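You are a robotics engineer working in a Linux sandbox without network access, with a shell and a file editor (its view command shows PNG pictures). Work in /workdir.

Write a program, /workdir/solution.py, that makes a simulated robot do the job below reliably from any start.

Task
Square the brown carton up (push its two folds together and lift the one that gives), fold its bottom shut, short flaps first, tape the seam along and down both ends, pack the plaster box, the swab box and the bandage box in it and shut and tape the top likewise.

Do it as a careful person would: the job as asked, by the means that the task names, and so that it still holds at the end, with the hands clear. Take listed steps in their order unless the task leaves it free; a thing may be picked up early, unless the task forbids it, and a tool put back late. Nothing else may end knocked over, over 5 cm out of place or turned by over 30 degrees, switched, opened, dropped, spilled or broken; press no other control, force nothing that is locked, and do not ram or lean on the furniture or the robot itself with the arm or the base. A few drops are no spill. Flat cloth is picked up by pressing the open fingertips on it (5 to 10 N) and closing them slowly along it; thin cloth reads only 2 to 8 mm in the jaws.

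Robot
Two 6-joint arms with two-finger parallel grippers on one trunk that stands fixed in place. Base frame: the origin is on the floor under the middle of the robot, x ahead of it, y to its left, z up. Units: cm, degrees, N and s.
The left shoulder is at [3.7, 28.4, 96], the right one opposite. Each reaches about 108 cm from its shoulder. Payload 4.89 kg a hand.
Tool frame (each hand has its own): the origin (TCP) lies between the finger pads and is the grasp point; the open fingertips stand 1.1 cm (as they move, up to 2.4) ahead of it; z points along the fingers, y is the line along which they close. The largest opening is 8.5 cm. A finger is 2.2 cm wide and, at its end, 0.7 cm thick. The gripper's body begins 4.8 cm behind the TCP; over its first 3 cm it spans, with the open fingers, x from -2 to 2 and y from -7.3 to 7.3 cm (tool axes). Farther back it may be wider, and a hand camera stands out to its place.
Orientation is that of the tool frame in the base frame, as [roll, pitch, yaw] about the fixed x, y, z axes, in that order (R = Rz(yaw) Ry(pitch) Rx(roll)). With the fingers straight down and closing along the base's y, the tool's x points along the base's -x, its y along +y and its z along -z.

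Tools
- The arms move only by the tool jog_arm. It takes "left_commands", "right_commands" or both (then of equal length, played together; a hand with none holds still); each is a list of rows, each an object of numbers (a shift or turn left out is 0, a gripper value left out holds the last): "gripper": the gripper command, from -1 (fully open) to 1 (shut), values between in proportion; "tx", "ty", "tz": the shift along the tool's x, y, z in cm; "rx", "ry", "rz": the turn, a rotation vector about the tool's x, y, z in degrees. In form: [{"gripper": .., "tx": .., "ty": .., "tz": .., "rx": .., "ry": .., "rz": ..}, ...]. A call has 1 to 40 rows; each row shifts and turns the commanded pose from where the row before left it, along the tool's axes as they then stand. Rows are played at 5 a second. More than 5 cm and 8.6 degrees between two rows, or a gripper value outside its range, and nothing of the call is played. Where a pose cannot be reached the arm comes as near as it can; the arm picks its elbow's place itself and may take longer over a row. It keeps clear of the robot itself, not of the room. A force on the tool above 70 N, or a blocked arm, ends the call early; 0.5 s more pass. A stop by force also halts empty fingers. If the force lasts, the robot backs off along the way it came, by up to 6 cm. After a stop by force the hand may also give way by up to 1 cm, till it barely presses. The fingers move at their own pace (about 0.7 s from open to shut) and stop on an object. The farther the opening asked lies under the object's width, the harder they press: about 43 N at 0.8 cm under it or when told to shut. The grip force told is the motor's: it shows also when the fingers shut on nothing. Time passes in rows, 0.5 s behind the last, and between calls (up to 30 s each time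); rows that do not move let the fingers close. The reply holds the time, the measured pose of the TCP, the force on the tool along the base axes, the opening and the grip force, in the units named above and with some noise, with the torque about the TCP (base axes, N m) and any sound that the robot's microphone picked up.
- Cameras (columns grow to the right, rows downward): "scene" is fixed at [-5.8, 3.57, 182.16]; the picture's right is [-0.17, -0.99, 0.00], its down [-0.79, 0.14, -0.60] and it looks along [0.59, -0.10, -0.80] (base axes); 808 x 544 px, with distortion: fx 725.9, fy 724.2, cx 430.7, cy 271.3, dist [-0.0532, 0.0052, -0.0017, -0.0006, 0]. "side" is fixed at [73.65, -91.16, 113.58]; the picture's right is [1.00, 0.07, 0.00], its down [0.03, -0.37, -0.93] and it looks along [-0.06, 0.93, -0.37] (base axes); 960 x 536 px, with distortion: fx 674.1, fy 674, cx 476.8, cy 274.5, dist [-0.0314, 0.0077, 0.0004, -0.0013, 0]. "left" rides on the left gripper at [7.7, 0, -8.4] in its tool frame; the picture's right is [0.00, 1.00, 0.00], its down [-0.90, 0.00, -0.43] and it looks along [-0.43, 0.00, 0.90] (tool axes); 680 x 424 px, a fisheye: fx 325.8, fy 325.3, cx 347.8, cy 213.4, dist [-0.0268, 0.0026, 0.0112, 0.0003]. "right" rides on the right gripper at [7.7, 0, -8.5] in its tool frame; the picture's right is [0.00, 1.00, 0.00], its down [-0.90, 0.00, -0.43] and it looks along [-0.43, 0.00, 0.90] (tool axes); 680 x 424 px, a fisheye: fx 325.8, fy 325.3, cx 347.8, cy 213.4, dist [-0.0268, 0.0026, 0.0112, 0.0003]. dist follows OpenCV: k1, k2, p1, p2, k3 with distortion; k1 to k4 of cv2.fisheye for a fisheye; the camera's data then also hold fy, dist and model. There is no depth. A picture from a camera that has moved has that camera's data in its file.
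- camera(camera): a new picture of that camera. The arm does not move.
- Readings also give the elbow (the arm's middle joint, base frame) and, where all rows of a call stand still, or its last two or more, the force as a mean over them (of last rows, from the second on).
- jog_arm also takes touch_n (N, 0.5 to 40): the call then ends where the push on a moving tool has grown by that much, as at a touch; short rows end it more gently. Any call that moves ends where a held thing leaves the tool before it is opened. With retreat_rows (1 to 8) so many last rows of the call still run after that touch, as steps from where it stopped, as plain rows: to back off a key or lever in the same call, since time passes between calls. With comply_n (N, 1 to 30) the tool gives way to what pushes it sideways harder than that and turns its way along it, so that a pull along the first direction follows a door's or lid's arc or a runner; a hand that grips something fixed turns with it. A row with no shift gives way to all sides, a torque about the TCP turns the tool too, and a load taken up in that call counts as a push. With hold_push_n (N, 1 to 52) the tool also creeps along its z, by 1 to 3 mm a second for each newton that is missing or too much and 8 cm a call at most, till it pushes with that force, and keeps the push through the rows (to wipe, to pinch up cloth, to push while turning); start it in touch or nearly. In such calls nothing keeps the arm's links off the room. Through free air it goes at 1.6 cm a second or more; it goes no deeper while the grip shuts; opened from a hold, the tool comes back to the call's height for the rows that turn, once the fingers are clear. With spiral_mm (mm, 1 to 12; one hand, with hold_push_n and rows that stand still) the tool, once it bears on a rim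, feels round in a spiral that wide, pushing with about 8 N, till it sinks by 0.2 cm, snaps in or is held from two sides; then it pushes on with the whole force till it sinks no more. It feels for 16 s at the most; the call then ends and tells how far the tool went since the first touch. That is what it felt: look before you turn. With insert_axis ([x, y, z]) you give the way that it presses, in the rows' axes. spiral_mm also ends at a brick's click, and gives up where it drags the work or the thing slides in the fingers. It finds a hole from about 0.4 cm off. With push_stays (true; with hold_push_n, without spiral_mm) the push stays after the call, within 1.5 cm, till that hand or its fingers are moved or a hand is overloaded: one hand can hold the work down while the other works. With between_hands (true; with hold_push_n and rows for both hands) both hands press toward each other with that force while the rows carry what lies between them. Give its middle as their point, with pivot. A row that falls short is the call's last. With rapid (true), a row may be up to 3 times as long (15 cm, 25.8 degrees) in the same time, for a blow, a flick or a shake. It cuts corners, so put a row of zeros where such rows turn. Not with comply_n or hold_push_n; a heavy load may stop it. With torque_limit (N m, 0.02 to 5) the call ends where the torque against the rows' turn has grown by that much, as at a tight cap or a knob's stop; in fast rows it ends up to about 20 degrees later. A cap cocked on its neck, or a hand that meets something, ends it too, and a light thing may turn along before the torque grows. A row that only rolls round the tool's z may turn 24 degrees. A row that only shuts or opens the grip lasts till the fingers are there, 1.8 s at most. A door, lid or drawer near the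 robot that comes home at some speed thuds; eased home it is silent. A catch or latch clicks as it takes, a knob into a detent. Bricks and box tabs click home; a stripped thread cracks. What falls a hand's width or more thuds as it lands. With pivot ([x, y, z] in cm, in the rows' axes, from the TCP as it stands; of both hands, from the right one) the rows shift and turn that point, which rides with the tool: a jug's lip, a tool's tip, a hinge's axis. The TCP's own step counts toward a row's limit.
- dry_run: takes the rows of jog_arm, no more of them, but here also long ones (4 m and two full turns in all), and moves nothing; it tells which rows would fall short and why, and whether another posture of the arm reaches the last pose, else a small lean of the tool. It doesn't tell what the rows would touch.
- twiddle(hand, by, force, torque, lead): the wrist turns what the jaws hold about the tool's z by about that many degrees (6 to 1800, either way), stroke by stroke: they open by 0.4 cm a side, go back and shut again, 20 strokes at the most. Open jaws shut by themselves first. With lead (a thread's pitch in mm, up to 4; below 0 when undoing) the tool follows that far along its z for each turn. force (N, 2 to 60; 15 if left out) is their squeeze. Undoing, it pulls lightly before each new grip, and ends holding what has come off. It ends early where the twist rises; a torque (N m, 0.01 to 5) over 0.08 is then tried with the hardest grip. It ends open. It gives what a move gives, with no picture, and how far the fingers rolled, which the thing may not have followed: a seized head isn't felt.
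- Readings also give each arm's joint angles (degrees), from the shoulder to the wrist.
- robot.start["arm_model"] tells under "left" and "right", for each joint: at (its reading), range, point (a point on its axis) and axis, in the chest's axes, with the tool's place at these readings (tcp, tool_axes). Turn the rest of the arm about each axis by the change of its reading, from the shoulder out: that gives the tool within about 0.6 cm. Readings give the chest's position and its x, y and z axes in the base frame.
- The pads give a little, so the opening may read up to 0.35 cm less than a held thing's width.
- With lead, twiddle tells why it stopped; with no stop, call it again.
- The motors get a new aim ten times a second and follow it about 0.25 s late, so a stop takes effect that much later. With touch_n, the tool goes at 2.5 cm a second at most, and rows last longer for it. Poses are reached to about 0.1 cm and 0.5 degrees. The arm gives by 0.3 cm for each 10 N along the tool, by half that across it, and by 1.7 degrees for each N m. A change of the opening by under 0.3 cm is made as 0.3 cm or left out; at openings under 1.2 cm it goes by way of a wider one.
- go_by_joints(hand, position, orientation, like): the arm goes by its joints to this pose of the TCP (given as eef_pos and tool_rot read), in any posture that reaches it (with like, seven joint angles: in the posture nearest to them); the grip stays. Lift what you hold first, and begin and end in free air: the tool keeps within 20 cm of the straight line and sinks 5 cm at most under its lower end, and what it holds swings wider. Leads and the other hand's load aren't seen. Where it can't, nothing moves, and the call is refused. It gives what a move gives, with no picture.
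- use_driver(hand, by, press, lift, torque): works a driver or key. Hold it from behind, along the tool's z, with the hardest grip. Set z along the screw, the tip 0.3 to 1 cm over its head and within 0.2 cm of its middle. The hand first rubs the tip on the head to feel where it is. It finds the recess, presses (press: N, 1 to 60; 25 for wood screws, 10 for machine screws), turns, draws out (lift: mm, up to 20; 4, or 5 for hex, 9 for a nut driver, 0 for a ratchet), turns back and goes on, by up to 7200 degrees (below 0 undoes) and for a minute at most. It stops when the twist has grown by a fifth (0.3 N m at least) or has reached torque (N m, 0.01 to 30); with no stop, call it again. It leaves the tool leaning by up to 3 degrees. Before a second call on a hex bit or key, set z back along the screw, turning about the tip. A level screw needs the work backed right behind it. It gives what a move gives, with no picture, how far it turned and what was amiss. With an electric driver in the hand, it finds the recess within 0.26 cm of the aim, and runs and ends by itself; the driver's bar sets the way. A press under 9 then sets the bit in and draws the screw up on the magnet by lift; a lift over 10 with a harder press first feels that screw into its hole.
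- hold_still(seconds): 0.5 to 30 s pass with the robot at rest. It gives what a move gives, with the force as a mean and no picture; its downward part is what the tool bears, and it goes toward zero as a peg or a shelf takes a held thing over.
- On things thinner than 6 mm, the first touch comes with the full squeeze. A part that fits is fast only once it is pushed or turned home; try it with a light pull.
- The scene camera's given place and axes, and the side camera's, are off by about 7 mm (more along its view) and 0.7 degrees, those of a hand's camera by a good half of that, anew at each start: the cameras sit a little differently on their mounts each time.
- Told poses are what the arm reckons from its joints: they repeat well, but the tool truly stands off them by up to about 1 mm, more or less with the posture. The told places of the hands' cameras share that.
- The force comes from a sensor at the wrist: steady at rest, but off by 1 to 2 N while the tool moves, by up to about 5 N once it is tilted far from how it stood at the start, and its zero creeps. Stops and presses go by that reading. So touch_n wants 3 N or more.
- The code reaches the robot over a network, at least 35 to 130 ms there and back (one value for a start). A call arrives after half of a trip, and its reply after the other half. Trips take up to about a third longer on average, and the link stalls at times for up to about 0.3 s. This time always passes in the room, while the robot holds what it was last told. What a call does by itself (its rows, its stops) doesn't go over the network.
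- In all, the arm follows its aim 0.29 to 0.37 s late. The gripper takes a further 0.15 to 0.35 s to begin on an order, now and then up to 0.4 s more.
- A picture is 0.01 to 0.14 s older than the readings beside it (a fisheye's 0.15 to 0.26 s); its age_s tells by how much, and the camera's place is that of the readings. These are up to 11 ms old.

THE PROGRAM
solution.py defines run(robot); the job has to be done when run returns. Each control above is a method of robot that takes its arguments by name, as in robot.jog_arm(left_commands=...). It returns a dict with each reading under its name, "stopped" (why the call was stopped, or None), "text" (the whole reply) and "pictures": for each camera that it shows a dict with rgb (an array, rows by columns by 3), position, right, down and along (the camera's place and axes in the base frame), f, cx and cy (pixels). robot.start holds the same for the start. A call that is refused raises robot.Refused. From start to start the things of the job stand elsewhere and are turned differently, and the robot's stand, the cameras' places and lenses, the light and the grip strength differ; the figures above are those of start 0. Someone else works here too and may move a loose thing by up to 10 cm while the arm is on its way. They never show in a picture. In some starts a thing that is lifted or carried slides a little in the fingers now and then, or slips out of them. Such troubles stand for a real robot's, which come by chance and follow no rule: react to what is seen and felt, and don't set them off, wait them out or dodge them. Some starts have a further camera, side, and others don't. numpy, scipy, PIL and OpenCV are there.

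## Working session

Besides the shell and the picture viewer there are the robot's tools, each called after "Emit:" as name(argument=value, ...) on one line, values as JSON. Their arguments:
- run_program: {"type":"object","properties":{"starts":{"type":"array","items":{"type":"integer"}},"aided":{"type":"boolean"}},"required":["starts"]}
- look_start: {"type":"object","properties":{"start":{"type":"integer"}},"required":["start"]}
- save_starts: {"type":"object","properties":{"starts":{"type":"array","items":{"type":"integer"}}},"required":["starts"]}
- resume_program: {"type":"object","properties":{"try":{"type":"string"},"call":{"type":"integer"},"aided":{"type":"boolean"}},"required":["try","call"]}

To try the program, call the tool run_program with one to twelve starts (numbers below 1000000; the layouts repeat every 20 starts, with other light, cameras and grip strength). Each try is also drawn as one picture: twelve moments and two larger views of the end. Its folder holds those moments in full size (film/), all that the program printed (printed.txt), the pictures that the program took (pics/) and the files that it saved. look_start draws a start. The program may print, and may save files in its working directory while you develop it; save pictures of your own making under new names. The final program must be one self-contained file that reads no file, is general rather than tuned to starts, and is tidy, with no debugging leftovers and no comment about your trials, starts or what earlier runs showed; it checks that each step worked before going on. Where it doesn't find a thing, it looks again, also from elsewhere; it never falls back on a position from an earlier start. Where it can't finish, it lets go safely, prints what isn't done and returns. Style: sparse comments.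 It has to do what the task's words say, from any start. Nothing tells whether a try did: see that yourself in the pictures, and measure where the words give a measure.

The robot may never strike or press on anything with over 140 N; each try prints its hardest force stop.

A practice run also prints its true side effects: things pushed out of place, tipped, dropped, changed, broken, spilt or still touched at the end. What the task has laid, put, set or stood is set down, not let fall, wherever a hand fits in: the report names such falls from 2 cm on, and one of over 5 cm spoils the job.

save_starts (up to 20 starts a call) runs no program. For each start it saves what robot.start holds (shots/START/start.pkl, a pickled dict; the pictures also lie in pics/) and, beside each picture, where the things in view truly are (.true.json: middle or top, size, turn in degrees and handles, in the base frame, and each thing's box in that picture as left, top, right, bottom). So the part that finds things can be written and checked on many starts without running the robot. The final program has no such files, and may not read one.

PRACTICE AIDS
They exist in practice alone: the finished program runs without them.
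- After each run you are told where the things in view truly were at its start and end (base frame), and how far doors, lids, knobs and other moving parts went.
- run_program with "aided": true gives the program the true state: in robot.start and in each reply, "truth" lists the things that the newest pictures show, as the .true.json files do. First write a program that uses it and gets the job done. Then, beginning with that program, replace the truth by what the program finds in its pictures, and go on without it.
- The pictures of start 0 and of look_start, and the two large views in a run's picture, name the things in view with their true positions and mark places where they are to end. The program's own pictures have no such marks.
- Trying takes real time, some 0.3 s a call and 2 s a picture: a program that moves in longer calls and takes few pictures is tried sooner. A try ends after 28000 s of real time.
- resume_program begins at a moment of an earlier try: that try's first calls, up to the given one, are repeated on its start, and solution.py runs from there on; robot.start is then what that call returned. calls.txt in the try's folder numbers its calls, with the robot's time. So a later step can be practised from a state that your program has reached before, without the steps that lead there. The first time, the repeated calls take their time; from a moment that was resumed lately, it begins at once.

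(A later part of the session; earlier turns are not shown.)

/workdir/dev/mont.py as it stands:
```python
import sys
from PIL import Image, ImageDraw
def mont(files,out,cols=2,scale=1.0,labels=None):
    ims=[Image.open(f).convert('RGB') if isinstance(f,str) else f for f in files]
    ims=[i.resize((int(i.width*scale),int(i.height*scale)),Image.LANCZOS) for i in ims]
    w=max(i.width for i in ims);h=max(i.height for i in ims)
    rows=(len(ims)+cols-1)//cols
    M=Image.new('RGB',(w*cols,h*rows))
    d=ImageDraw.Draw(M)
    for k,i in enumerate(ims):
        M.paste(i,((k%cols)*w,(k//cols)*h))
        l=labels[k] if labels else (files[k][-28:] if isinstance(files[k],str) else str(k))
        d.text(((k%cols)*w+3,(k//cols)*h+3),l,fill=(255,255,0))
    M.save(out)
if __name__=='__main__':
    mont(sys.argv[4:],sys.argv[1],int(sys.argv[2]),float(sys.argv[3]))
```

View /workdir/v/a.png

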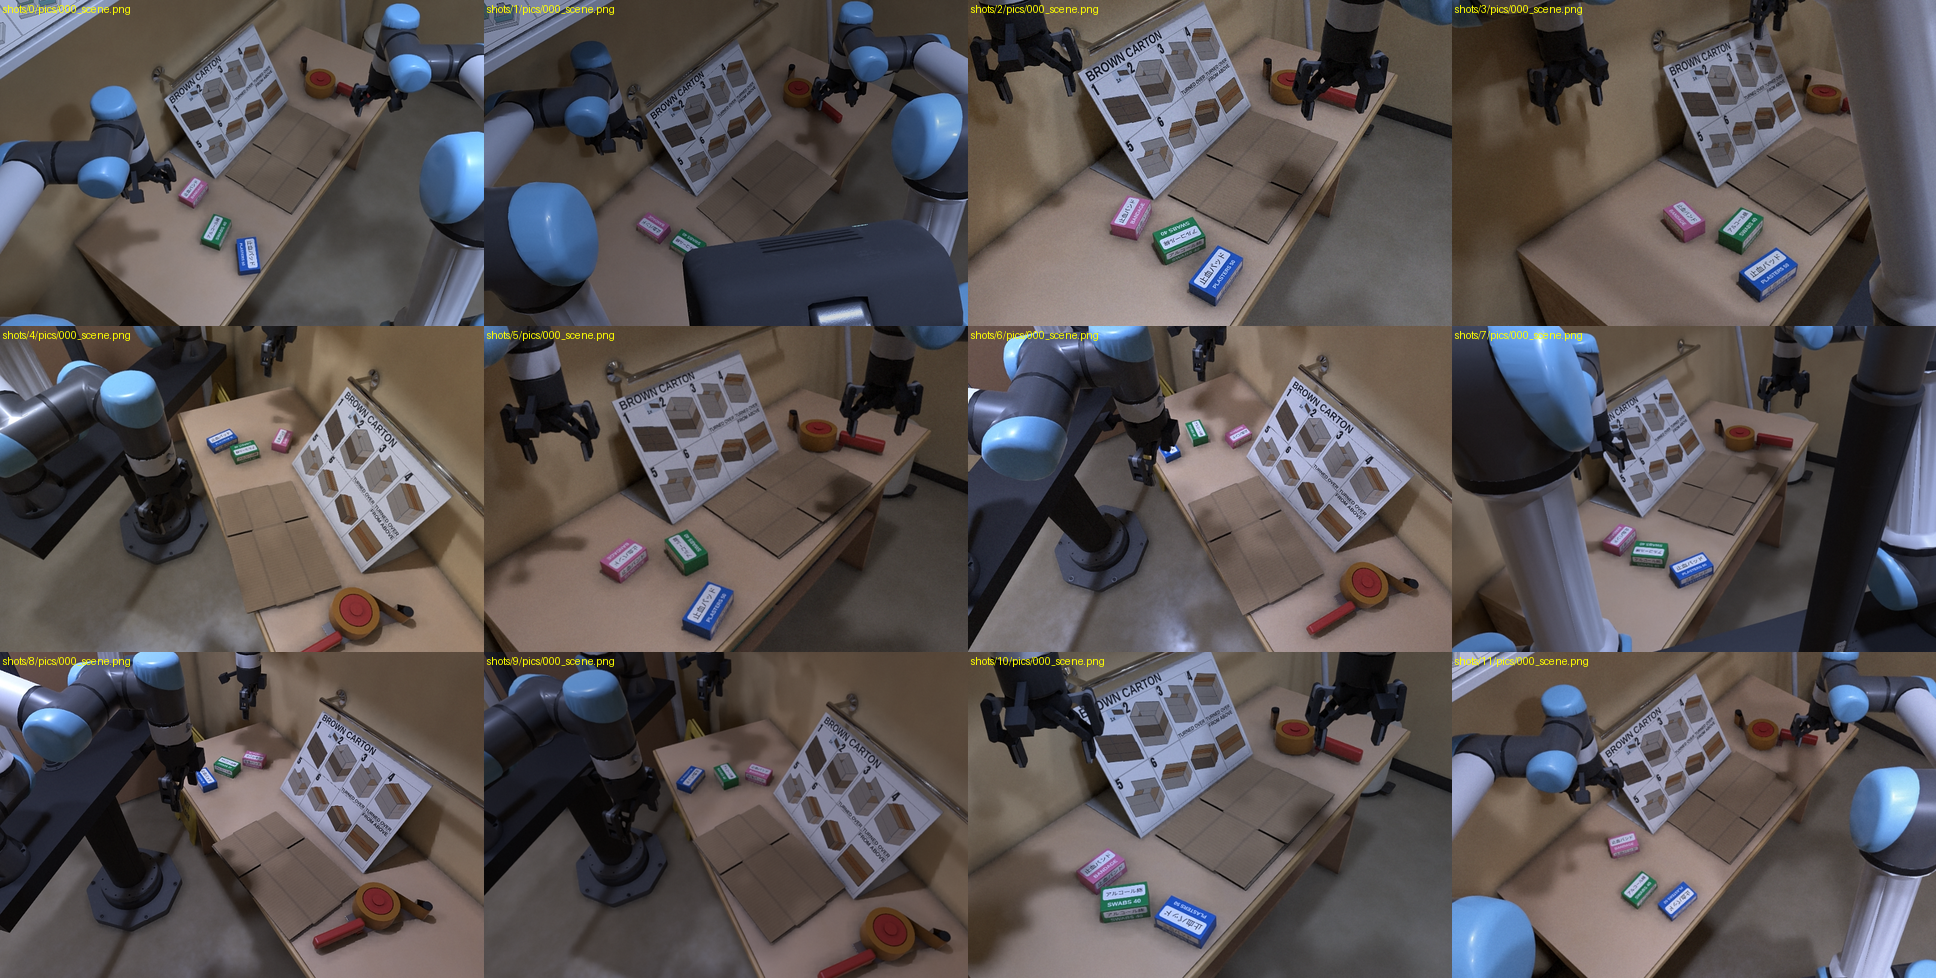

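View /workdir/v/b.png

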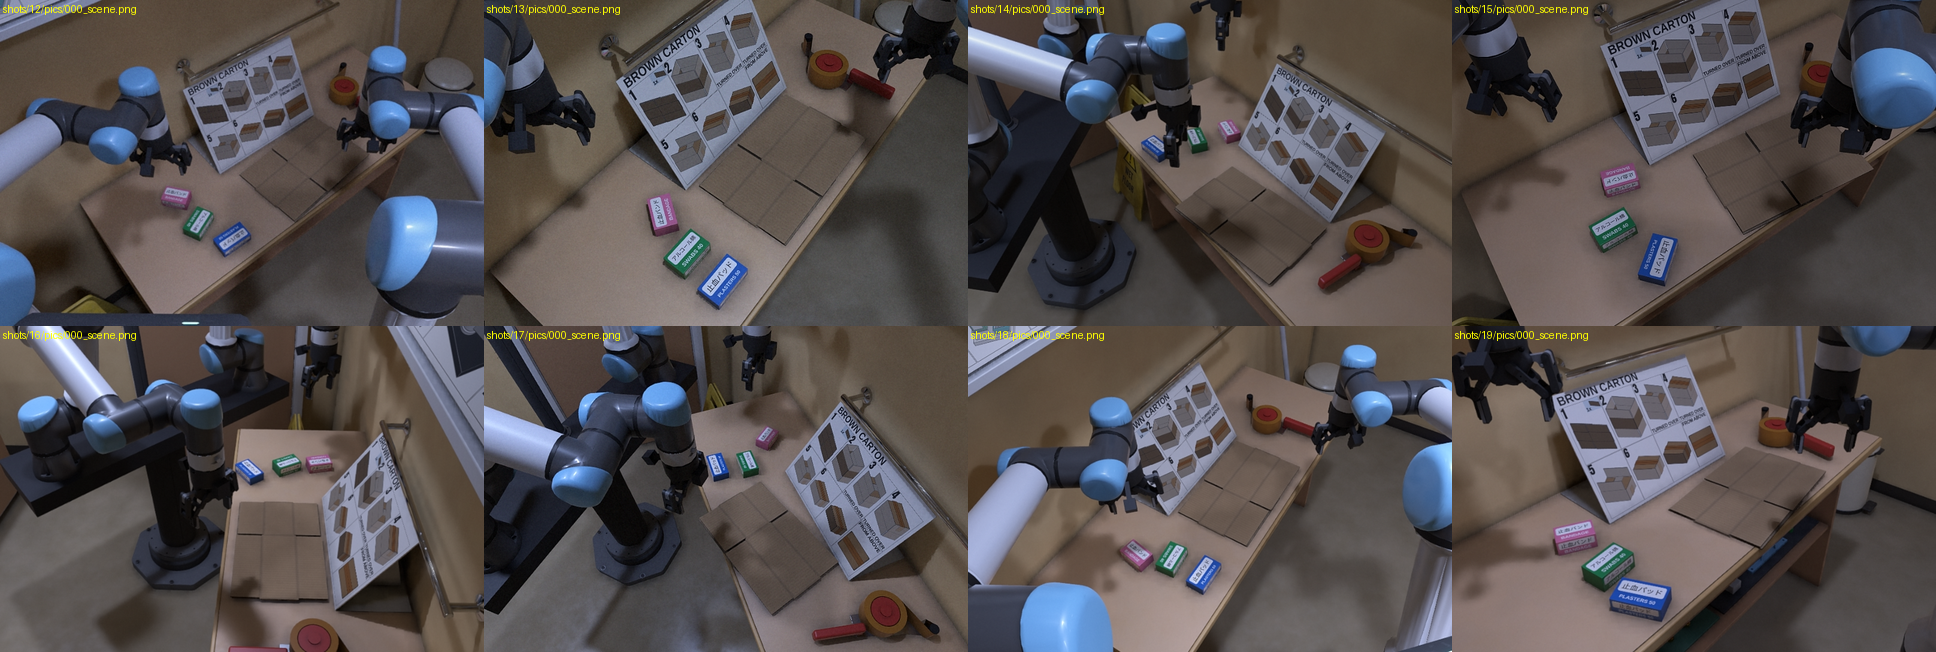

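```bash
cd /workdir; cat > dev/cam.py <<'E'
import numpy as np, cv2, json, pickle
def load(png):
    d=json.load(open(png.replace('.png','.json')))
    d={k:(np.array(v) if isinstance(v,list) else v) for k,v in d.items()}
    d['rgb']=cv2.imread(png)[:,:,::-1].copy()
    return d
def project(c,P):
    P=np.asarray(P,float); Q=P-c['position']
    x=Q@c['right'];y=Q@c['down'];z=Q@c['along']
    k=c.get('dist')
    if c.get('model')=='fisheye':
        r=np.hypot(x,y)+1e-9; t=np.arctan2(r,z); t2=t*t
        td=t*(1+t2*(k[0]+t2*(k[1]+t2*(k[2]+t2*k[3]))))
        u,v=x/r*td,y/r*td
    else:
        a,b=x/z,y/z; r2=a*a+b*b
        if k is None: k=np.zeros(5)
        g=1+r2*(k[0]+r2*(k[1]+r2*k[4]))
        u=a*g+2*k[2]*a*b+k[3]*(r2+2*a*a); v=b*g+k[2]*(r2+2*b*b)+2*k[3]*a*b
    return np.stack([c['f']*u+c['cx'],c.get('fy',c['f'])*v+c['cy']],-1)
def ray(c,uv):
    uv=np.asarray(uv,float)
    u=(uv[...,0]-c['cx'])/c['f']; v=(uv[...,1]-c['cy'])/c.get('fy',c['f'])
    k=c.get('dist')
    if c.get('model')=='fisheye':
        td=np.hypot(u,v)+1e-9; t=td.copy()
        for _ in range(10):
            t2=t*t; t=td/(1+t2*(k[0]+t2*(k[1]+t2*(k[2]+t2*k[3]))))
        s=np.sin(t)/td; x,y,z=u*s,v*s,np.cos(t)
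    else:
        a,b=u.copy(),v.copy()
        for _ in range(10):
            r2=a*a+b*b; g=1+r2*(k[0]+r2*(k[1]+r2*k[4]))
            a,b=(u-2*k[2]*a*b-k[3]*(r2+2*a*a))/g,(v-k[2]*(r2+2*b*b)-2*k[3]*a*b)/g
        x,y,z=a,b,np.ones_like(a)
    d=x[...,None]*c['right']+y[...,None]*c['down']+z[...,None]*c['along']
    return d/np.linalg.norm(d,axis=-1,keepdims=True)
def onz(c,uv,z):
    d=ray(c,uv); return c['position']+d*((z-c['position'][2])/d[...,2])[...,None]
def plane(c,o,ex,ey,w,h,s):
    u,v=np.meshgrid(np.arange(int(w*s))/s,np.arange(int(h*s))/s)
    P=np.asarray(o)+u[...,None]*np.asarray(ex)+v[...,None]*np.asarray(ey)
    uv=project(c,P).astype(np.float32)
    return cv2.remap(c['rgb'],uv[...,0],uv[...,1],cv2.INTER_CUBIC)
E
python3 - <<'E'
import sys; sys.path.insert(0,'dev')
from PIL import Image
from mont import mont
a=Image.open('shots/0/pics/000_side.png').crop((500,90,900,410)).resize((1200,960),Image.LANCZOS); a.save('v/a.png')
ims=[Image.open('shots/9/pics/000_scene.png').crop((540,380,808,544)),Image.open('shots/8/pics/000_scene.png').crop((490,350,758,514)),Image.open('shots/6/pics/000_scene.png').crop((520,370,788,534)),Image.open('shots/17/pics/000_scene.png').crop((520,380,788,544))]
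mont(ims,'v/b.png',2,3.2)
import json
for i in [1,3,7,11,13,16,8]:
    d=json.load(open(f'shots/{i}/pics/000_scene.true.json'))
    print([t for t in d['things'] if 'carton' not in t['name'] and 'box' not in t['name']])
E
python3 dev/mont.py v/c.png 4 0.5 $(for i in 0 1 2 3 4 5 6 7 8 9 10 11 12 13 14 15 16 17 18 19; do echo shots/$i/pics/000_side.png; done)
```

```text
[{'name': 'red tape gun', 'centre': [95.4, -32.1, 74.9], 'size': [30.7, 12.5, 5.8], 'yaw': 29.0, 'tilt': 0, 'foot_top_z': [72.0, 77.8], 'handles': [[88.1, -38.1, 74.9]], 'box': [498, 107, 599, 207]}]
[{'name': 'red tape gun', 'centre': [50.3, -56.7, 74.9], 'size': [30.7, 12.5, 5.8], 'yaw': -9.0, 'tilt': 0, 'foot_top_z': [72.0, 77.8], 'handles': [[40.8, -57.0, 74.9]], 'box': [585, 124, 665, 195]}]
[{'name': 'red tape gun', 'centre': [94.8, -34.2, 74.9], 'size': [30.7, 12.5, 5.8], 'yaw': 52.0, 'tilt': 0, 'foot_top_z': [72.0, 77.8], 'handles': [[90.5, -42.6, 74.9]], 'box': [439, 155, 570, 209]}]
[{'name': 'red tape gun', 'centre': [99.5, -33.7, 74.9], 'size': [30.7, 12.5, 5.8], 'yaw': 66.0, 'tilt': 0, 'foot_top_z': [72.0, 77.8], 'handles': [[97.4, -42.9, 74.9]], 'box': [471, 96, 612, 165]}]
[{'name': 'red tape gun', 'centre': [96.5, -32.9, 74.9], 'size': [30.7, 12.5, 5.8], 'yaw': 45.0, 'tilt': 0, 'foot_top_z': [72.0, 77.8], 'handles': [[91.1, -40.7, 74.9]], 'box': [531, 55, 687, 166]}]
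[{'name': 'red tape gun', 'centre': [100.0, -29.3, 74.9], 'size': [30.7, 12.5, 5.8], 'yaw': 45.0, 'tilt': 0, 'foot_top_z': [72.0, 77.8], 'handles': [[94.6, -37.2, 74.9]], 'box': [381, 487, 619, 566]}]
[{'name': 'call unit cover', 'centre': [56.4, 15.8, 53.2], 'size': [17.0, 5.8, 2.7], 'yaw': -45.0, 'tilt': 0, 'foot_top_z': [51.9, 54.6]}]
```

View /workdir/v/a.png

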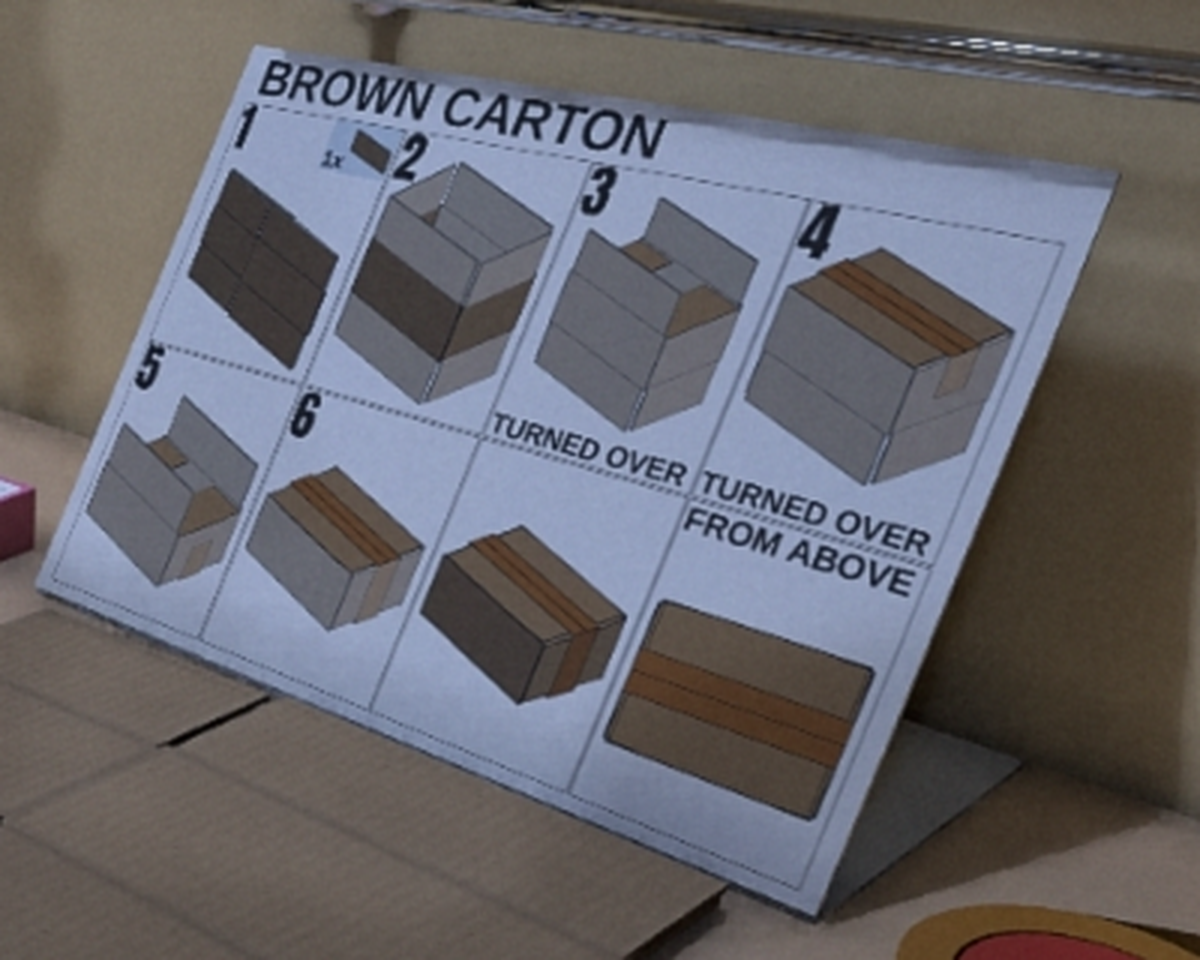

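View /workdir/v/b.png

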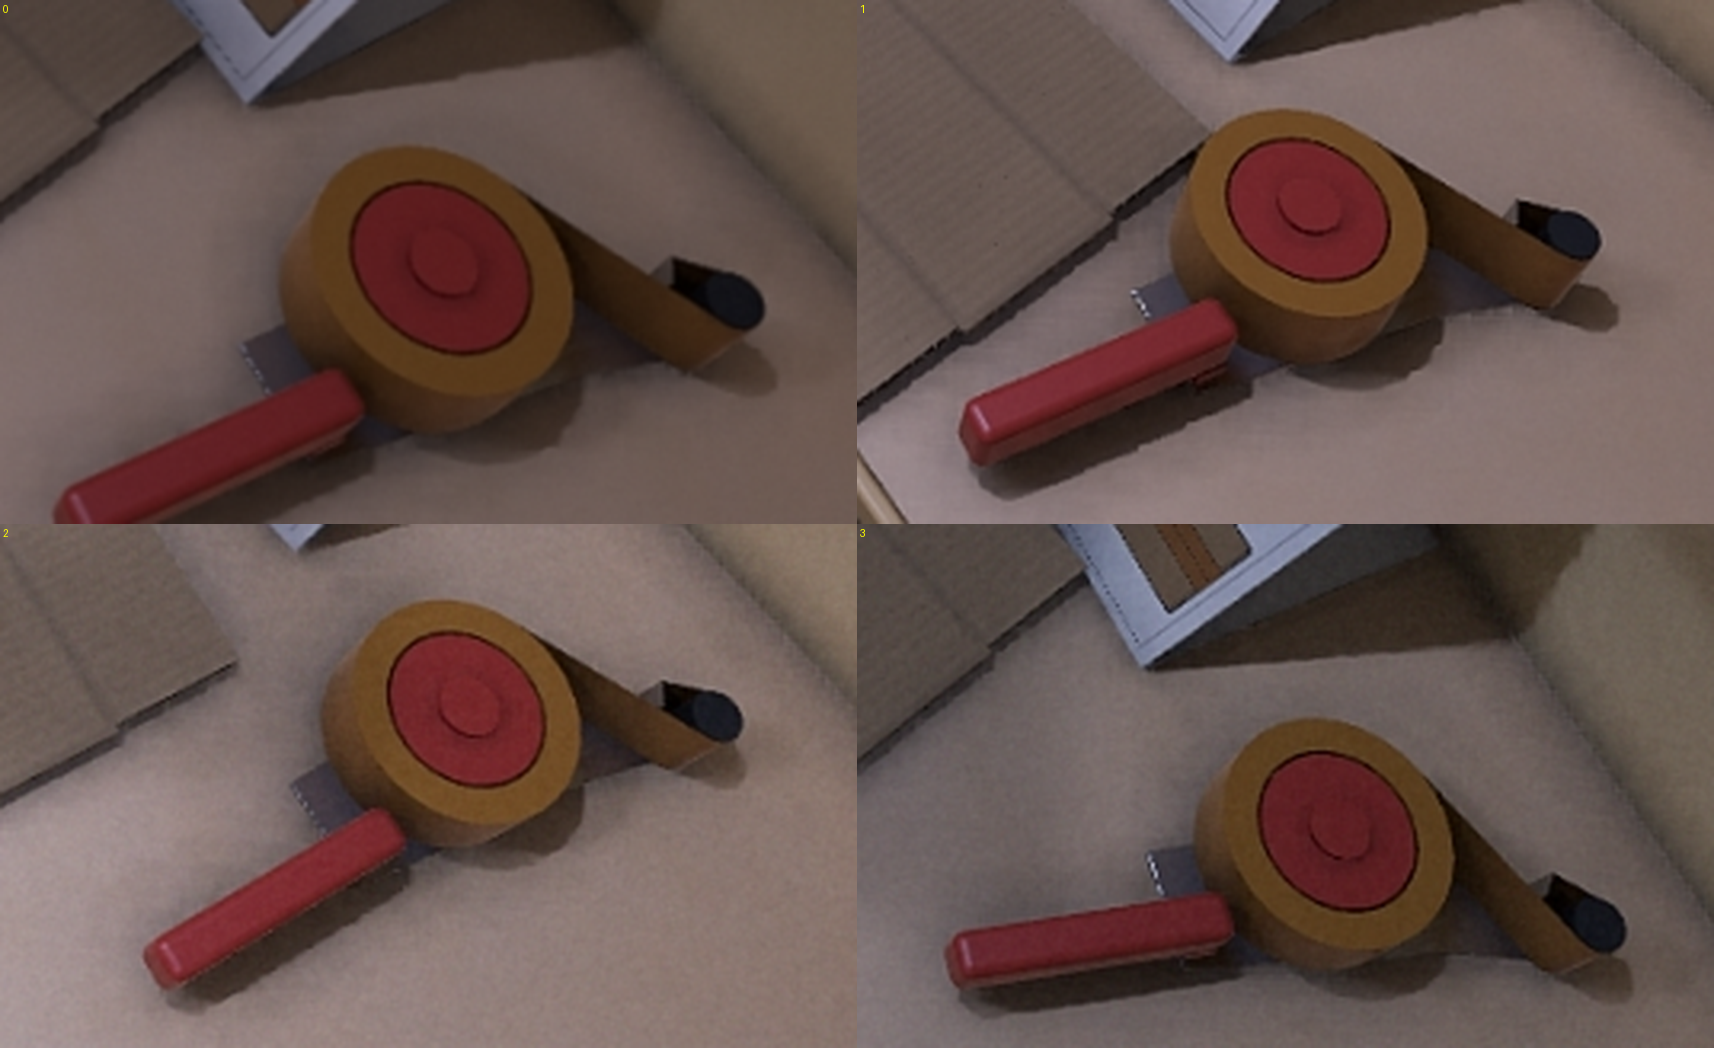

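View /workdir/v/c.png

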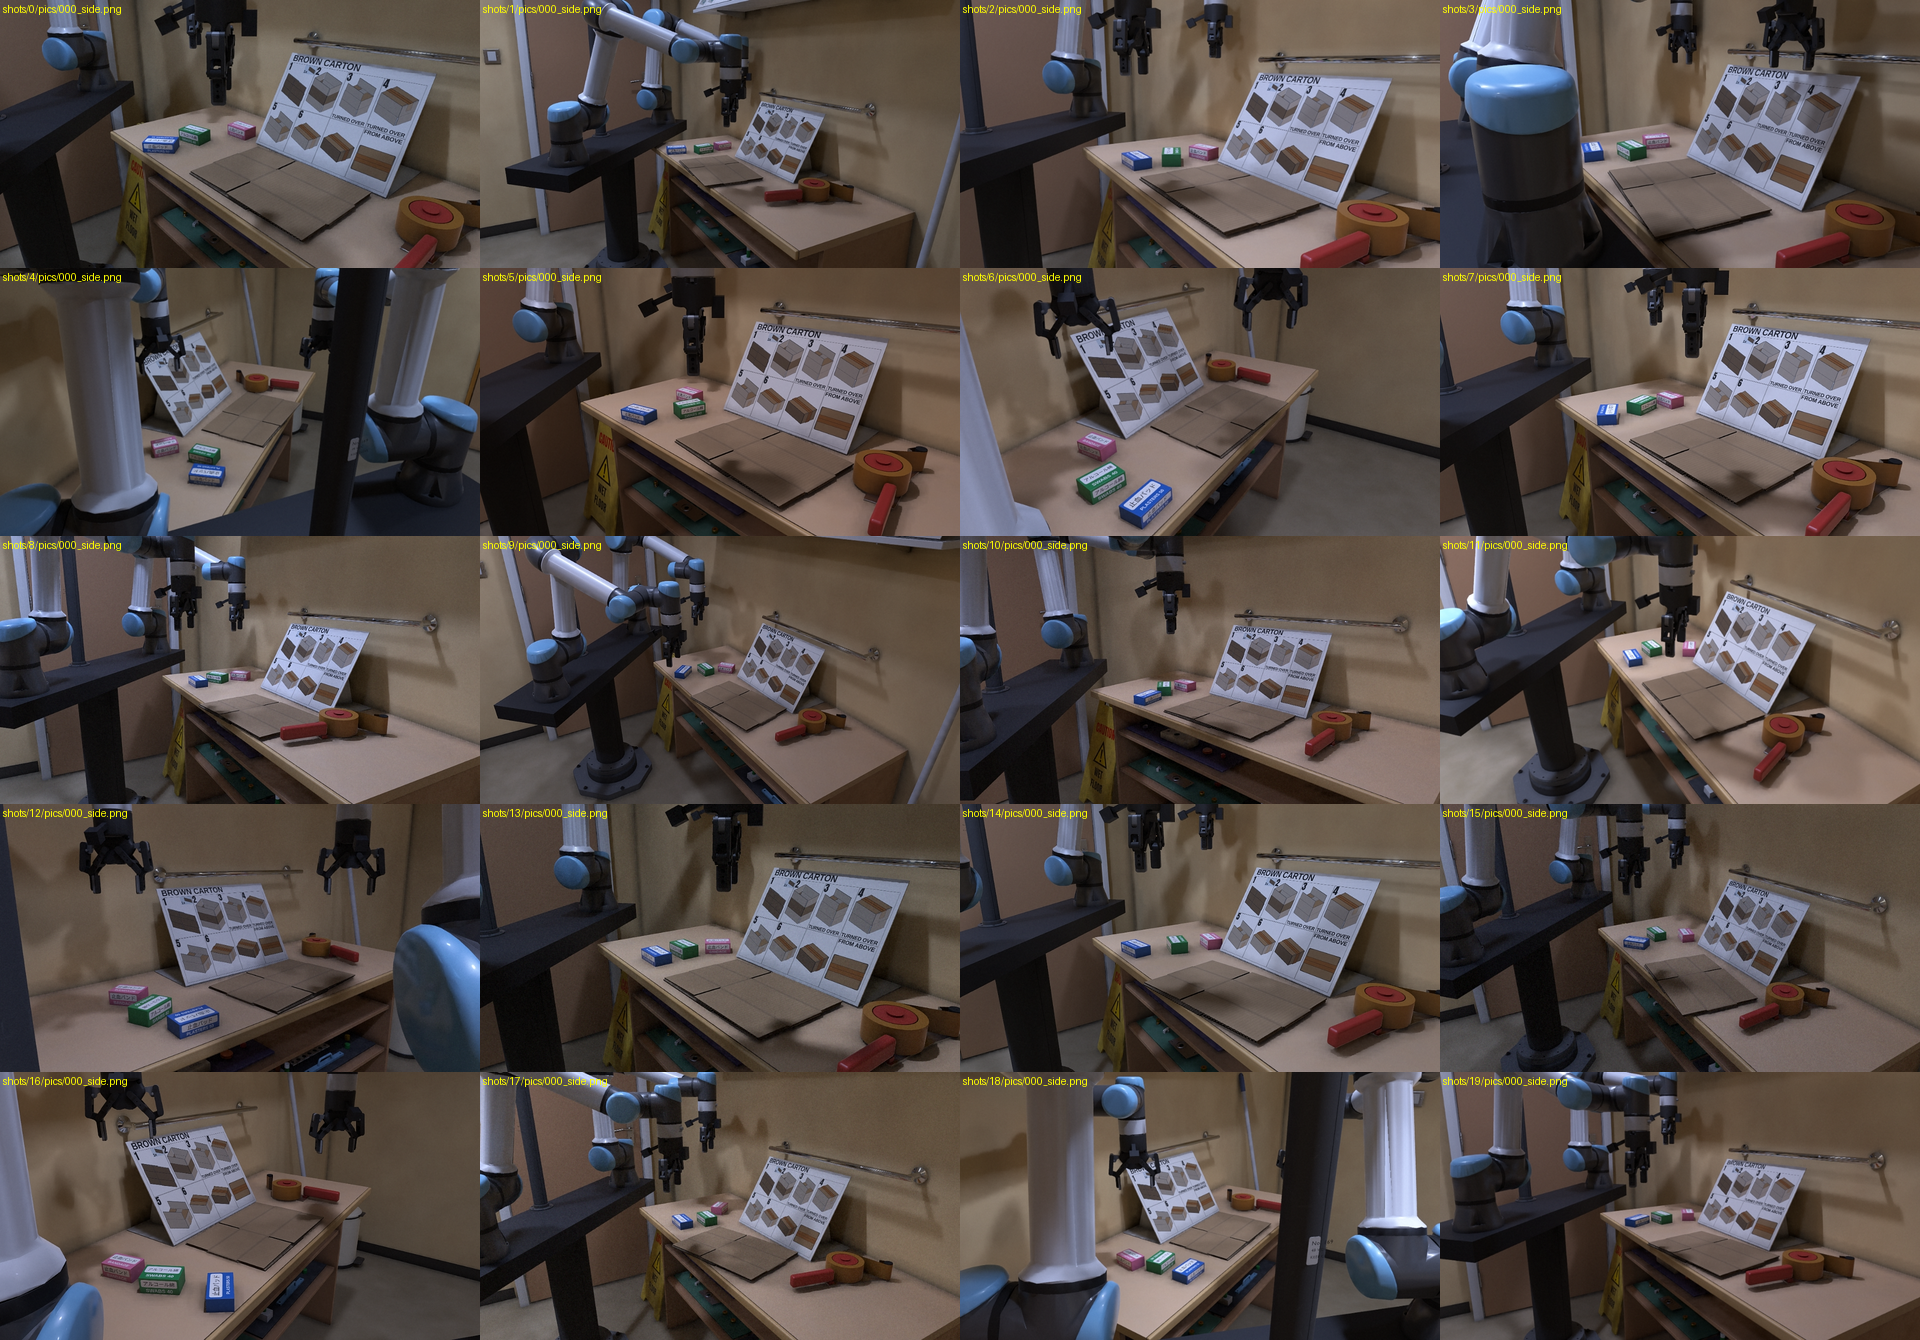

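```bash
cd /workdir; cat > dev/ortho.py <<'E'
import sys; sys.path.insert(0,'dev')
from cam import *
from mont import mont
from PIL import Image
def top(c,z=72,x0=10,x1=140,y0=-90,y1=60,s=4,grid=10):
    im=plane(c,[x1,y1,z],[0,-1,0],[-1,0,0],y1-y0,x1-x0,s).copy()
    for x in np.arange(np.ceil(x0/grid)*grid,x1,grid):
        for y in np.arange(np.ceil(y0/grid)*grid,y1,grid):
            cv2.circle(im,(int((y1-y)*s),int((x1-x)*s)),1,(0,255,0) if (x%50 or y%50) else (255,0,0),-1)
    return Image.fromarray(im)
if __name__=='__main__':
    ids=[int(a) for a in sys.argv[1:]]
    mont([top(load(f'shots/{i}/pics/000_scene.png'),s=3.2) for i in ids],'v/a.png',4,1,[str(i) for i in ids])
E
python3 dev/ortho.py 0 1 3 5 9 11 15 17
```

```text
(no output)
```

View /workdir/v/a.png

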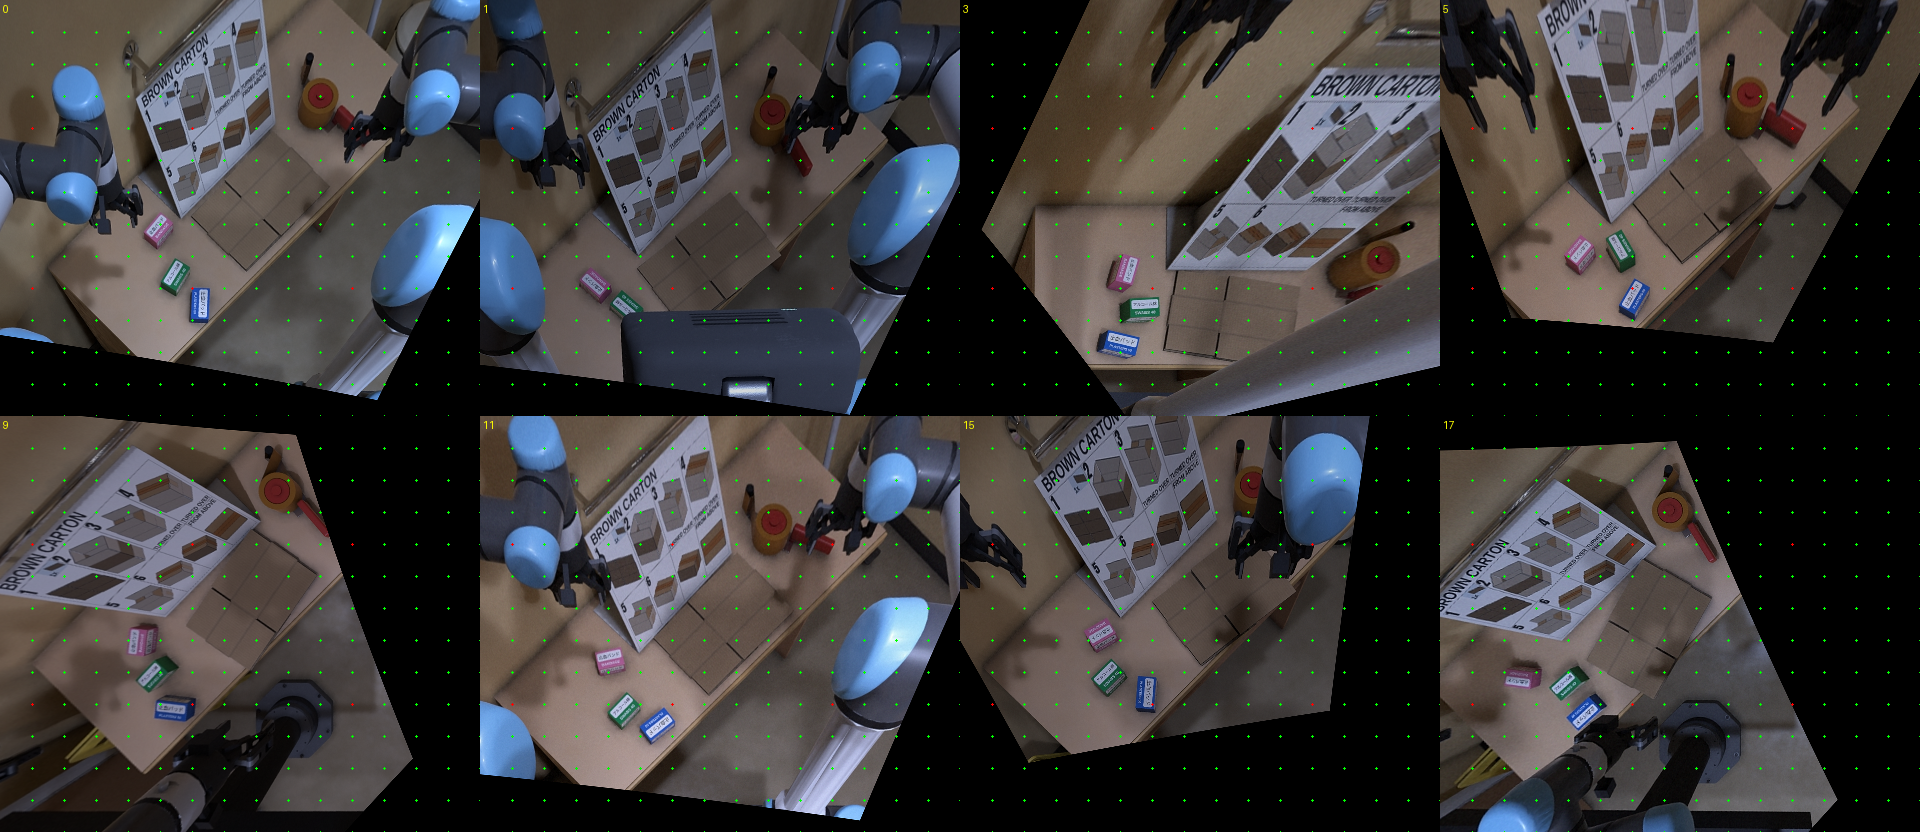

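```bash
cd /workdir; cat > dev/base0.py <<'E'
import numpy as np, cv2, time, pickle
from scipy.spatial.transform import Rotation as Rot
def unit(v):
    v=np.asarray(v,float); return v/np.linalg.norm(v)
def rotv(v): return Rot.from_rotvec(np.asarray(v,float),degrees=True).as_matrix()
def vec(R): return Rot.from_matrix(R).as_rotvec(degrees=True)
def rpy(a): return Rot.from_euler('xyz',a,degrees=True).as_matrix()
def frame(z,y):
    z=unit(z); y=np.asarray(y,float); y=unit(y-z*(y@z)); return np.column_stack([np.cross(y,z),y,z])
UP=np.array([0,0,1.])
np.set_printoptions(precision=2,suppress=True,linewidth=200)
class Bot:
    def __init__(s,robot):
        s.r=robot; s.last=dict(robot.start); s.p={}; s.R={}; s.n=0; s.verbose=True
        for h in('left','right'): s.sync(h)
    def pos(s,h): return np.array(s.last[h+'_eef_pos'],float)
    def rot(s,h): return rpy(s.last[h+'_tool_rot'])
    def force(s,h): return np.array(s.last[h+'_ft_force'],float)
    def gap(s,h): return s.last[h+'_finger_gap']
    def sync(s,h): s.p[h]=s.pos(h); s.R[h]=s.rot(h)
    def took(s,rep,hs=('left','right')):
        s.last.update(rep); s.n+=1
        if s.verbose:
            print(f"#{s.n} t={rep.get('time')} stop={rep.get('stopped')}")
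            for h in hs:
                print('   ',h,s.pos(h),'err',s.pos(h)-s.p[h],'rerr',vec(s.rot(h)@s.R[h].T),'F',s.force(h),'T',s.last[h+'_ft_torque'],'gap',s.gap(h),s.last[h+'_grasp_force'],'q',s.last[h+'_joint angles'])
            ex=[l for l in rep['text'].split('\n') if not l.startswith(('left_','right_','time','chest'))]
            if ex: print('    TXT',ex)
        return rep
    def move(s,left=None,right=None,step=3.0,turn=7.0,grip=None,pad=0,**kw):
        W={h:w for h,w in(('left',left),('right',right)) if w is not None}
        W={h:(w if isinstance(w,list) else [w]) for h,w in W.items()}
        K=max(len(w) for w in W.values())
        cur={h:(s.p[h],s.R[h]) for h in W}; seq={h:[] for h in W}
        for k in range(K):
            tg={}
            for h in W:
                p,R=W[h][min(k,len(W[h])-1)]
                tg[h]=(cur[h][0] if p is None else np.asarray(p,float),cur[h][1] if R is None else R)
            n=max(1,int(np.ceil(max(max(np.linalg.norm(tg[h][0]-cur[h][0])/step,np.linalg.norm(vec(cur[h][1].T@tg[h][1]))/turn) for h in W)-1e-6)))
            for h in W:
                dv=vec(cur[h][1].T@tg[h][1])
                for i in range(1,n+1): seq[h].append((cur[h][0]+(tg[h][0]-cur[h][0])*i/n,cur[h][1]@rotv(dv*i/n)))
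            cur=tg
        for h in W: seq[h]+=[seq[h][-1]]*pad
        N=len(seq[next(iter(W))]); rep=None
        for a in range(0,N,40):
            args={}
            for h in W:
                rows=[]
                for p,R in seq[h][a:a+40]:
                    t=s.R[h].T@(p-s.p[h]); r=vec(s.R[h].T@R)
                    row=dict(zip(('tx','ty','tz','rx','ry','rz'),map(float,[*t,*r])))
                    if grip and h in grip: row['gripper']=float(grip[h])
                    rows.append(row); s.p[h]=p; s.R[h]=R
                args[h+'_commands']=rows
            rep=s.took(s.r.jog_arm(**args,**kw),W)
            if rep['stopped']:
                for h in W: s.sync(h)
                break
        return rep
    def grip(s,h,gap=None,rows=2):
        g=1.0 if gap is None else float(np.clip(1-2*gap/8.5,-1,1))
        return s.took(s.r.jog_arm(**{h+'_commands':[{'gripper':g}]*rows}),[h])
    def cam(s,c):
        rep=s.r.camera(camera=c); s.n+=1
        if 'truth' in rep: s.last['truth']=rep['truth']
        return rep['pictures'][c]
def things(rep):
    t=rep['truth']
    if isinstance(t,dict): t=t.get('things',t)
    return {x['name']:x for x in t}
E
cat > dev/e1.py <<'E'
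def run(robot):
    b=Bot(robot)
    print(type(robot.start['truth']), str(robot.start['truth'])[:300])
    T=things(robot.start)
    g=T['red tape gun']; print(g)
    c=np.array(g['centre']); a=np.radians(g['yaw']); ax=np.array([np.cos(a),np.sin(a),0]); sd=np.cross(UP,ax)
    R=frame(-UP,sd)
    t0=time.time()
    rep=b.move(right=(c-ax*6+UP*16,R)); print(rep.keys(), rep['pictures'].keys(), time.time()-t0)
    b.cam('right')
    R2=rotv(sd*25)@R
    b.move(right=(c-ax*8+UP*12,R2)); b.cam('right')
    b.move(right=(c+ax*3+UP*9,R2)); b.cam('right')
    b.move(right=(c+ax*9+UP*8,R)); b.cam('right')
    b.move(right=(c+ax*0+UP*14,R))
    h=np.array(g['handles'][0])
    b.move(right=(h+UP*10,R)); b.cam('right')
    b.move(right=(h+sd*-10+UP*2,R),grip={'right':1});
    p=h-sd*10; p[2]=73
    b.move(right=(p,R),touch_n=8)
    print(b.last['text'])
    b.move(right=(None,None),pad=3)
    b.move(right=(b.p['right']-UP*0.2,None),pad=3)
    b.move(right=(None,None),pad=3)
    b.move(right=(None,None),pad=3)
    b.move(right=(b.p['right']+UP*20,None),pad=3)
    print(time.time()-t0)
E
cat dev/base0.py dev/e1.py > solution.py
```

```text
(no output)
```

Emit:
run_program(starts=[7], aided=true)

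```text
start 7: the program ran to its end; ended at 23 s after 18 calls; force stops 0; side effects: none; picture: runs/002_start7/film.png
truly, at the start (base frame, cm): brown carton middle [66.7, -10.2, 72.2], turned -44.0 degrees; plaster box middle [40.4, 3.3, 73.6], turned -78.0 degrees; brown carton inside top [63.7, -13.3, 79.8], turned -44.0 degrees; swab box middle [48.6, 12.0, 73.9], turned 65.0 degrees; bandage box middle [56.7, 18.7, 73.8], turned 137.0 degrees; brown carton back bottom flap middle [71.4, -26.9, 73.1], turned to 0.0 degrees (shut 90.0, open 0.0); brown carton right bottom flap middle [74.1, -29.1, 72.4], turned to -0.0 degrees (shut 90.0, open 0.0); brown carton back wall middle [77.4, -20.7, 73.1], turned to 178.0 degrees (shut 90.0, open 0.0); brown carton right wall middle [79.9, -23.2, 72.4], turned to 2.0 degrees (shut 90.0, open 0.0); brown carton front bottom flap middle [60.7, -16.4, 72.2], turned to 0.0 degrees (shut 90.0, open 0.0); brown carton left bottom flap middle [58.4, -13.7, 72.8], turned to 0.0 degrees (shut 90.0, open 0.0); brown carton back top flap middle [83.4, -14.6, 73.1], turned to 0.0 degrees (shut 90.0, open 0.0); brown carton right top flap middle [85.7, -17.3, 72.4], turned to -0.0 degrees (shut 90.0, open 0.0); brown carton left wall middle [64.2, -7.8, 72.8], turned to 2.0 degrees (shut 90.0, open 0.0); red tape gun middle [94.8, -34.2, 74.9], turned 52.0 degrees; brown carton left top flap middle [70.0, -1.9, 72.8], turned to 0.0 degrees (shut 90.0, open 0.0)
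truly, at the end (base frame, cm): brown carton middle [66.7, -10.2, 72.2], turned -44.0 degrees; plaster box middle [40.4, 3.3, 73.6], turned -78.0 degrees; brown carton inside top [63.7, -13.3, 79.8], turned -44.0 degrees; swab box middle [48.6, 12.0, 73.9], turned 65.0 degrees; bandage box middle [56.7, 18.7, 73.8], turned 137.0 degrees; red tape gun middle [94.8, -34.2, 74.9], turned 52.0 degrees; brown carton left top flap middle [70.0, -1.9, 72.8], turned to 0.0 degrees (shut 90.0, open 0.0); brown carton right bottom flap middle [74.1, -29.1, 72.4], turned to -0.0 degrees (shut 90.0, open 0.0); brown carton left wall middle [64.2, -7.8, 72.8], turned to 2.0 degrees (shut 90.0, open 0.0); brown carton front top flap middle [72.7, -4.1, 72.2], turned to 0.0 degrees (shut 90.0, open 0.0); brown carton right wall middle [79.9, -23.2, 72.4], turned to 2.0 degrees (shut 90.0, open 0.0); brown carton back bottom flap middle [71.4, -26.9, 73.1], turned to 0.0 degrees (shut 90.0, open 0.0); carton leaflet middle [87.6, 3.7, 85.3], turned -43.0 degrees; brown carton left bottom flap middle [58.4, -13.7, 72.8], turned to 0.0 degrees (shut 90.0, open 0.0); brown carton back wall middle [77.4, -20.7, 73.1], turned to 178.0 degrees (shut 90.0, open 0.0)
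truly, parts that move: brown carton back bottom flap turns from 90 (shut) to 0 (open) degrees: 0 at the start, 0 to 0 on the way, 0 at the end; brown carton right bottom flap turns from 90 (shut) to 0 (open) degrees: -0 at the start, -0 to -0 on the way, -0 at the end; brown carton back wall turns from 90 (shut) to 0 (open) degrees: 178 at the start, 178 to 178 on the way, 178 at the end; brown carton right wall turns from 90 (shut) to 0 (open) degrees: 2 at the start, 2 to 2 on the way, 2 at the end; brown carton front bottom flap turns from 90 (shut) to 0 (open) degrees: 0 at the start, 0 to 0 on the way, 0 at the end; brown carton left bottom flap turns from 90 (shut) to 0 (open) degrees: 0 at the start, 0 to 0 on the way, 0 at the end; brown carton back top flap turns from 90 (shut) to 0 (open) degrees: 0 at the start, 0 to 0 on the way, 0 at the end; brown carton right top flap turns from 90 (shut) to 0 (open) degrees: -0 at the start, -0 to -0 on the way, -0 at the end
ht joints allow a turn about the tool's z of: [240.0, -100.0]"]
#13 t=14.3 stop=None
    right [ 92.02 -56.75  75.71] err [-6.36 -7.99  2.71] rerr [-0.09 -0.44 -0.  ] F [0.6 0.3 0.5] T [-0.04, 0.09, -0.01] gap 0.0 30.1 q [-18.6, 66.8, 0.0, 42.4, 109.6, 90.0, -70.6]
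    TXT ["right joints allow a turn about the tool's z of: [240.0, -100.0]"]
time: 14.3
left_eef_pos: [52.17, 20.49, 99.38]
left_tool_rot: [-180.0, 0.1, 180.0]
left_ft_force: [1.1, -1.0, 0.4]
left_ft_torque: [0.13, 0.14, -0.01]
left_finger_gap: 8.53
left_grasp_force: 0.1
left_joint angles: [9.7, 3.8, 0.0, 108.4, 112.3, 90.0, 9.8]
left_elbow: [8.73, 40.81, 138.39]
right_eef_pos: [92.02, -56.75, 75.71]
right_tool_rot: [-179.6, 0.2, -128.0]
right_ft_force: [0.6, 0.3, 0.5]
right_ft_torque: [-0.04, 0.09, -0.01]
right_finger_gap: 0.0
right_grasp_force: 30.1
right_joint angles: [-18.6, 66.8, 0.0, 42.4, 109.6, 90.0, -70.6]
right_elbow: [43.21, -53.8, 112.79]
right joints allow a turn about the tool's z of: [240.0, -100.0]
chest position: [-0.0, 0.01, 96.01]
chest axes: [[1.0, 0.0, 0.0], [0.0, 1.0, 0.0], [0.0, 0.0, 1.0]]
#14 t=15.9 stop=None
    right [ 92.03 -56.75  75.72] err [-6.35 -7.99  2.72] rerr [-0.09 -0.44 -0.  ] F [0.4 0.  0.5] T [0.0, 0.05, -0.01] gap 0.0 29.9 q [-18.6, 66.8, 0.0, 42.4, 109.7, 90.0, -70.6]
    TXT ["right joints allow a turn about the tool's z of: [240.0, -100.0]"]
#15 t=17.4 stop=None
    right [ 92.03 -56.76  75.55] err [-6.35 -8.    2.75] rerr [-0.09 -0.44 -0.  ] F [0.  0.1 0.5] T [-0.03, -0.02, 0.0] gap 0.0 29.7 q [-18.6, 66.9, 0.0, 42.5, 109.8, 90.0, -70.6]
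    TXT ["right joints allow a turn about the tool's z of: [240.0, -100.0]"]
#16 t=18.9 stop=None
    right [ 92.03 -56.76  75.55] err [-6.35 -8.    2.75] rerr [-0.09 -0.44 -0.  ] F [0.  0.1 0.6] T [-0.04, -0.03, 0.0] gap 0.0 29.6 q [-18.6, 66.9, 0.0, 42.5, 109.8, 90.0, -70.6]
    TXT ["right joints allow a turn about the tool's z of: [240.0, -100.0]"]
#17 t=20.4 stop=None
    right [ 92.03 -56.76  75.55] err [-6.35 -8.    2.75] rerr [-0.09 -0.44 -0.  ] F [-0.1  0.1  0.5] T [-0.04, -0.04, 0.0] gap 0.0 29.5 q [-18.6, 66.9, 0.0, 42.5, 109.8, 90.0, -70.6]
    TXT ["right joints allow a turn about the tool's z of: [240.0, -100.0]"]
#18 t=23.2 stop=None
    right [ 91.89 -56.72  95.58] err [-6.49 -7.96  2.78] rerr [-0.09 -0.44 -0.  ] F [0.  0.6 0.2] T [-0.08, 0.0, -0.02] gap 0.0 29.4 q [-18.6, 60.0, 0.0, 26.4, 86.8, 90.0, -70.6]
    TXT ["right joints allow a turn about the tool's z of: [240.0, -100.0]"]
25.471686363220215
```

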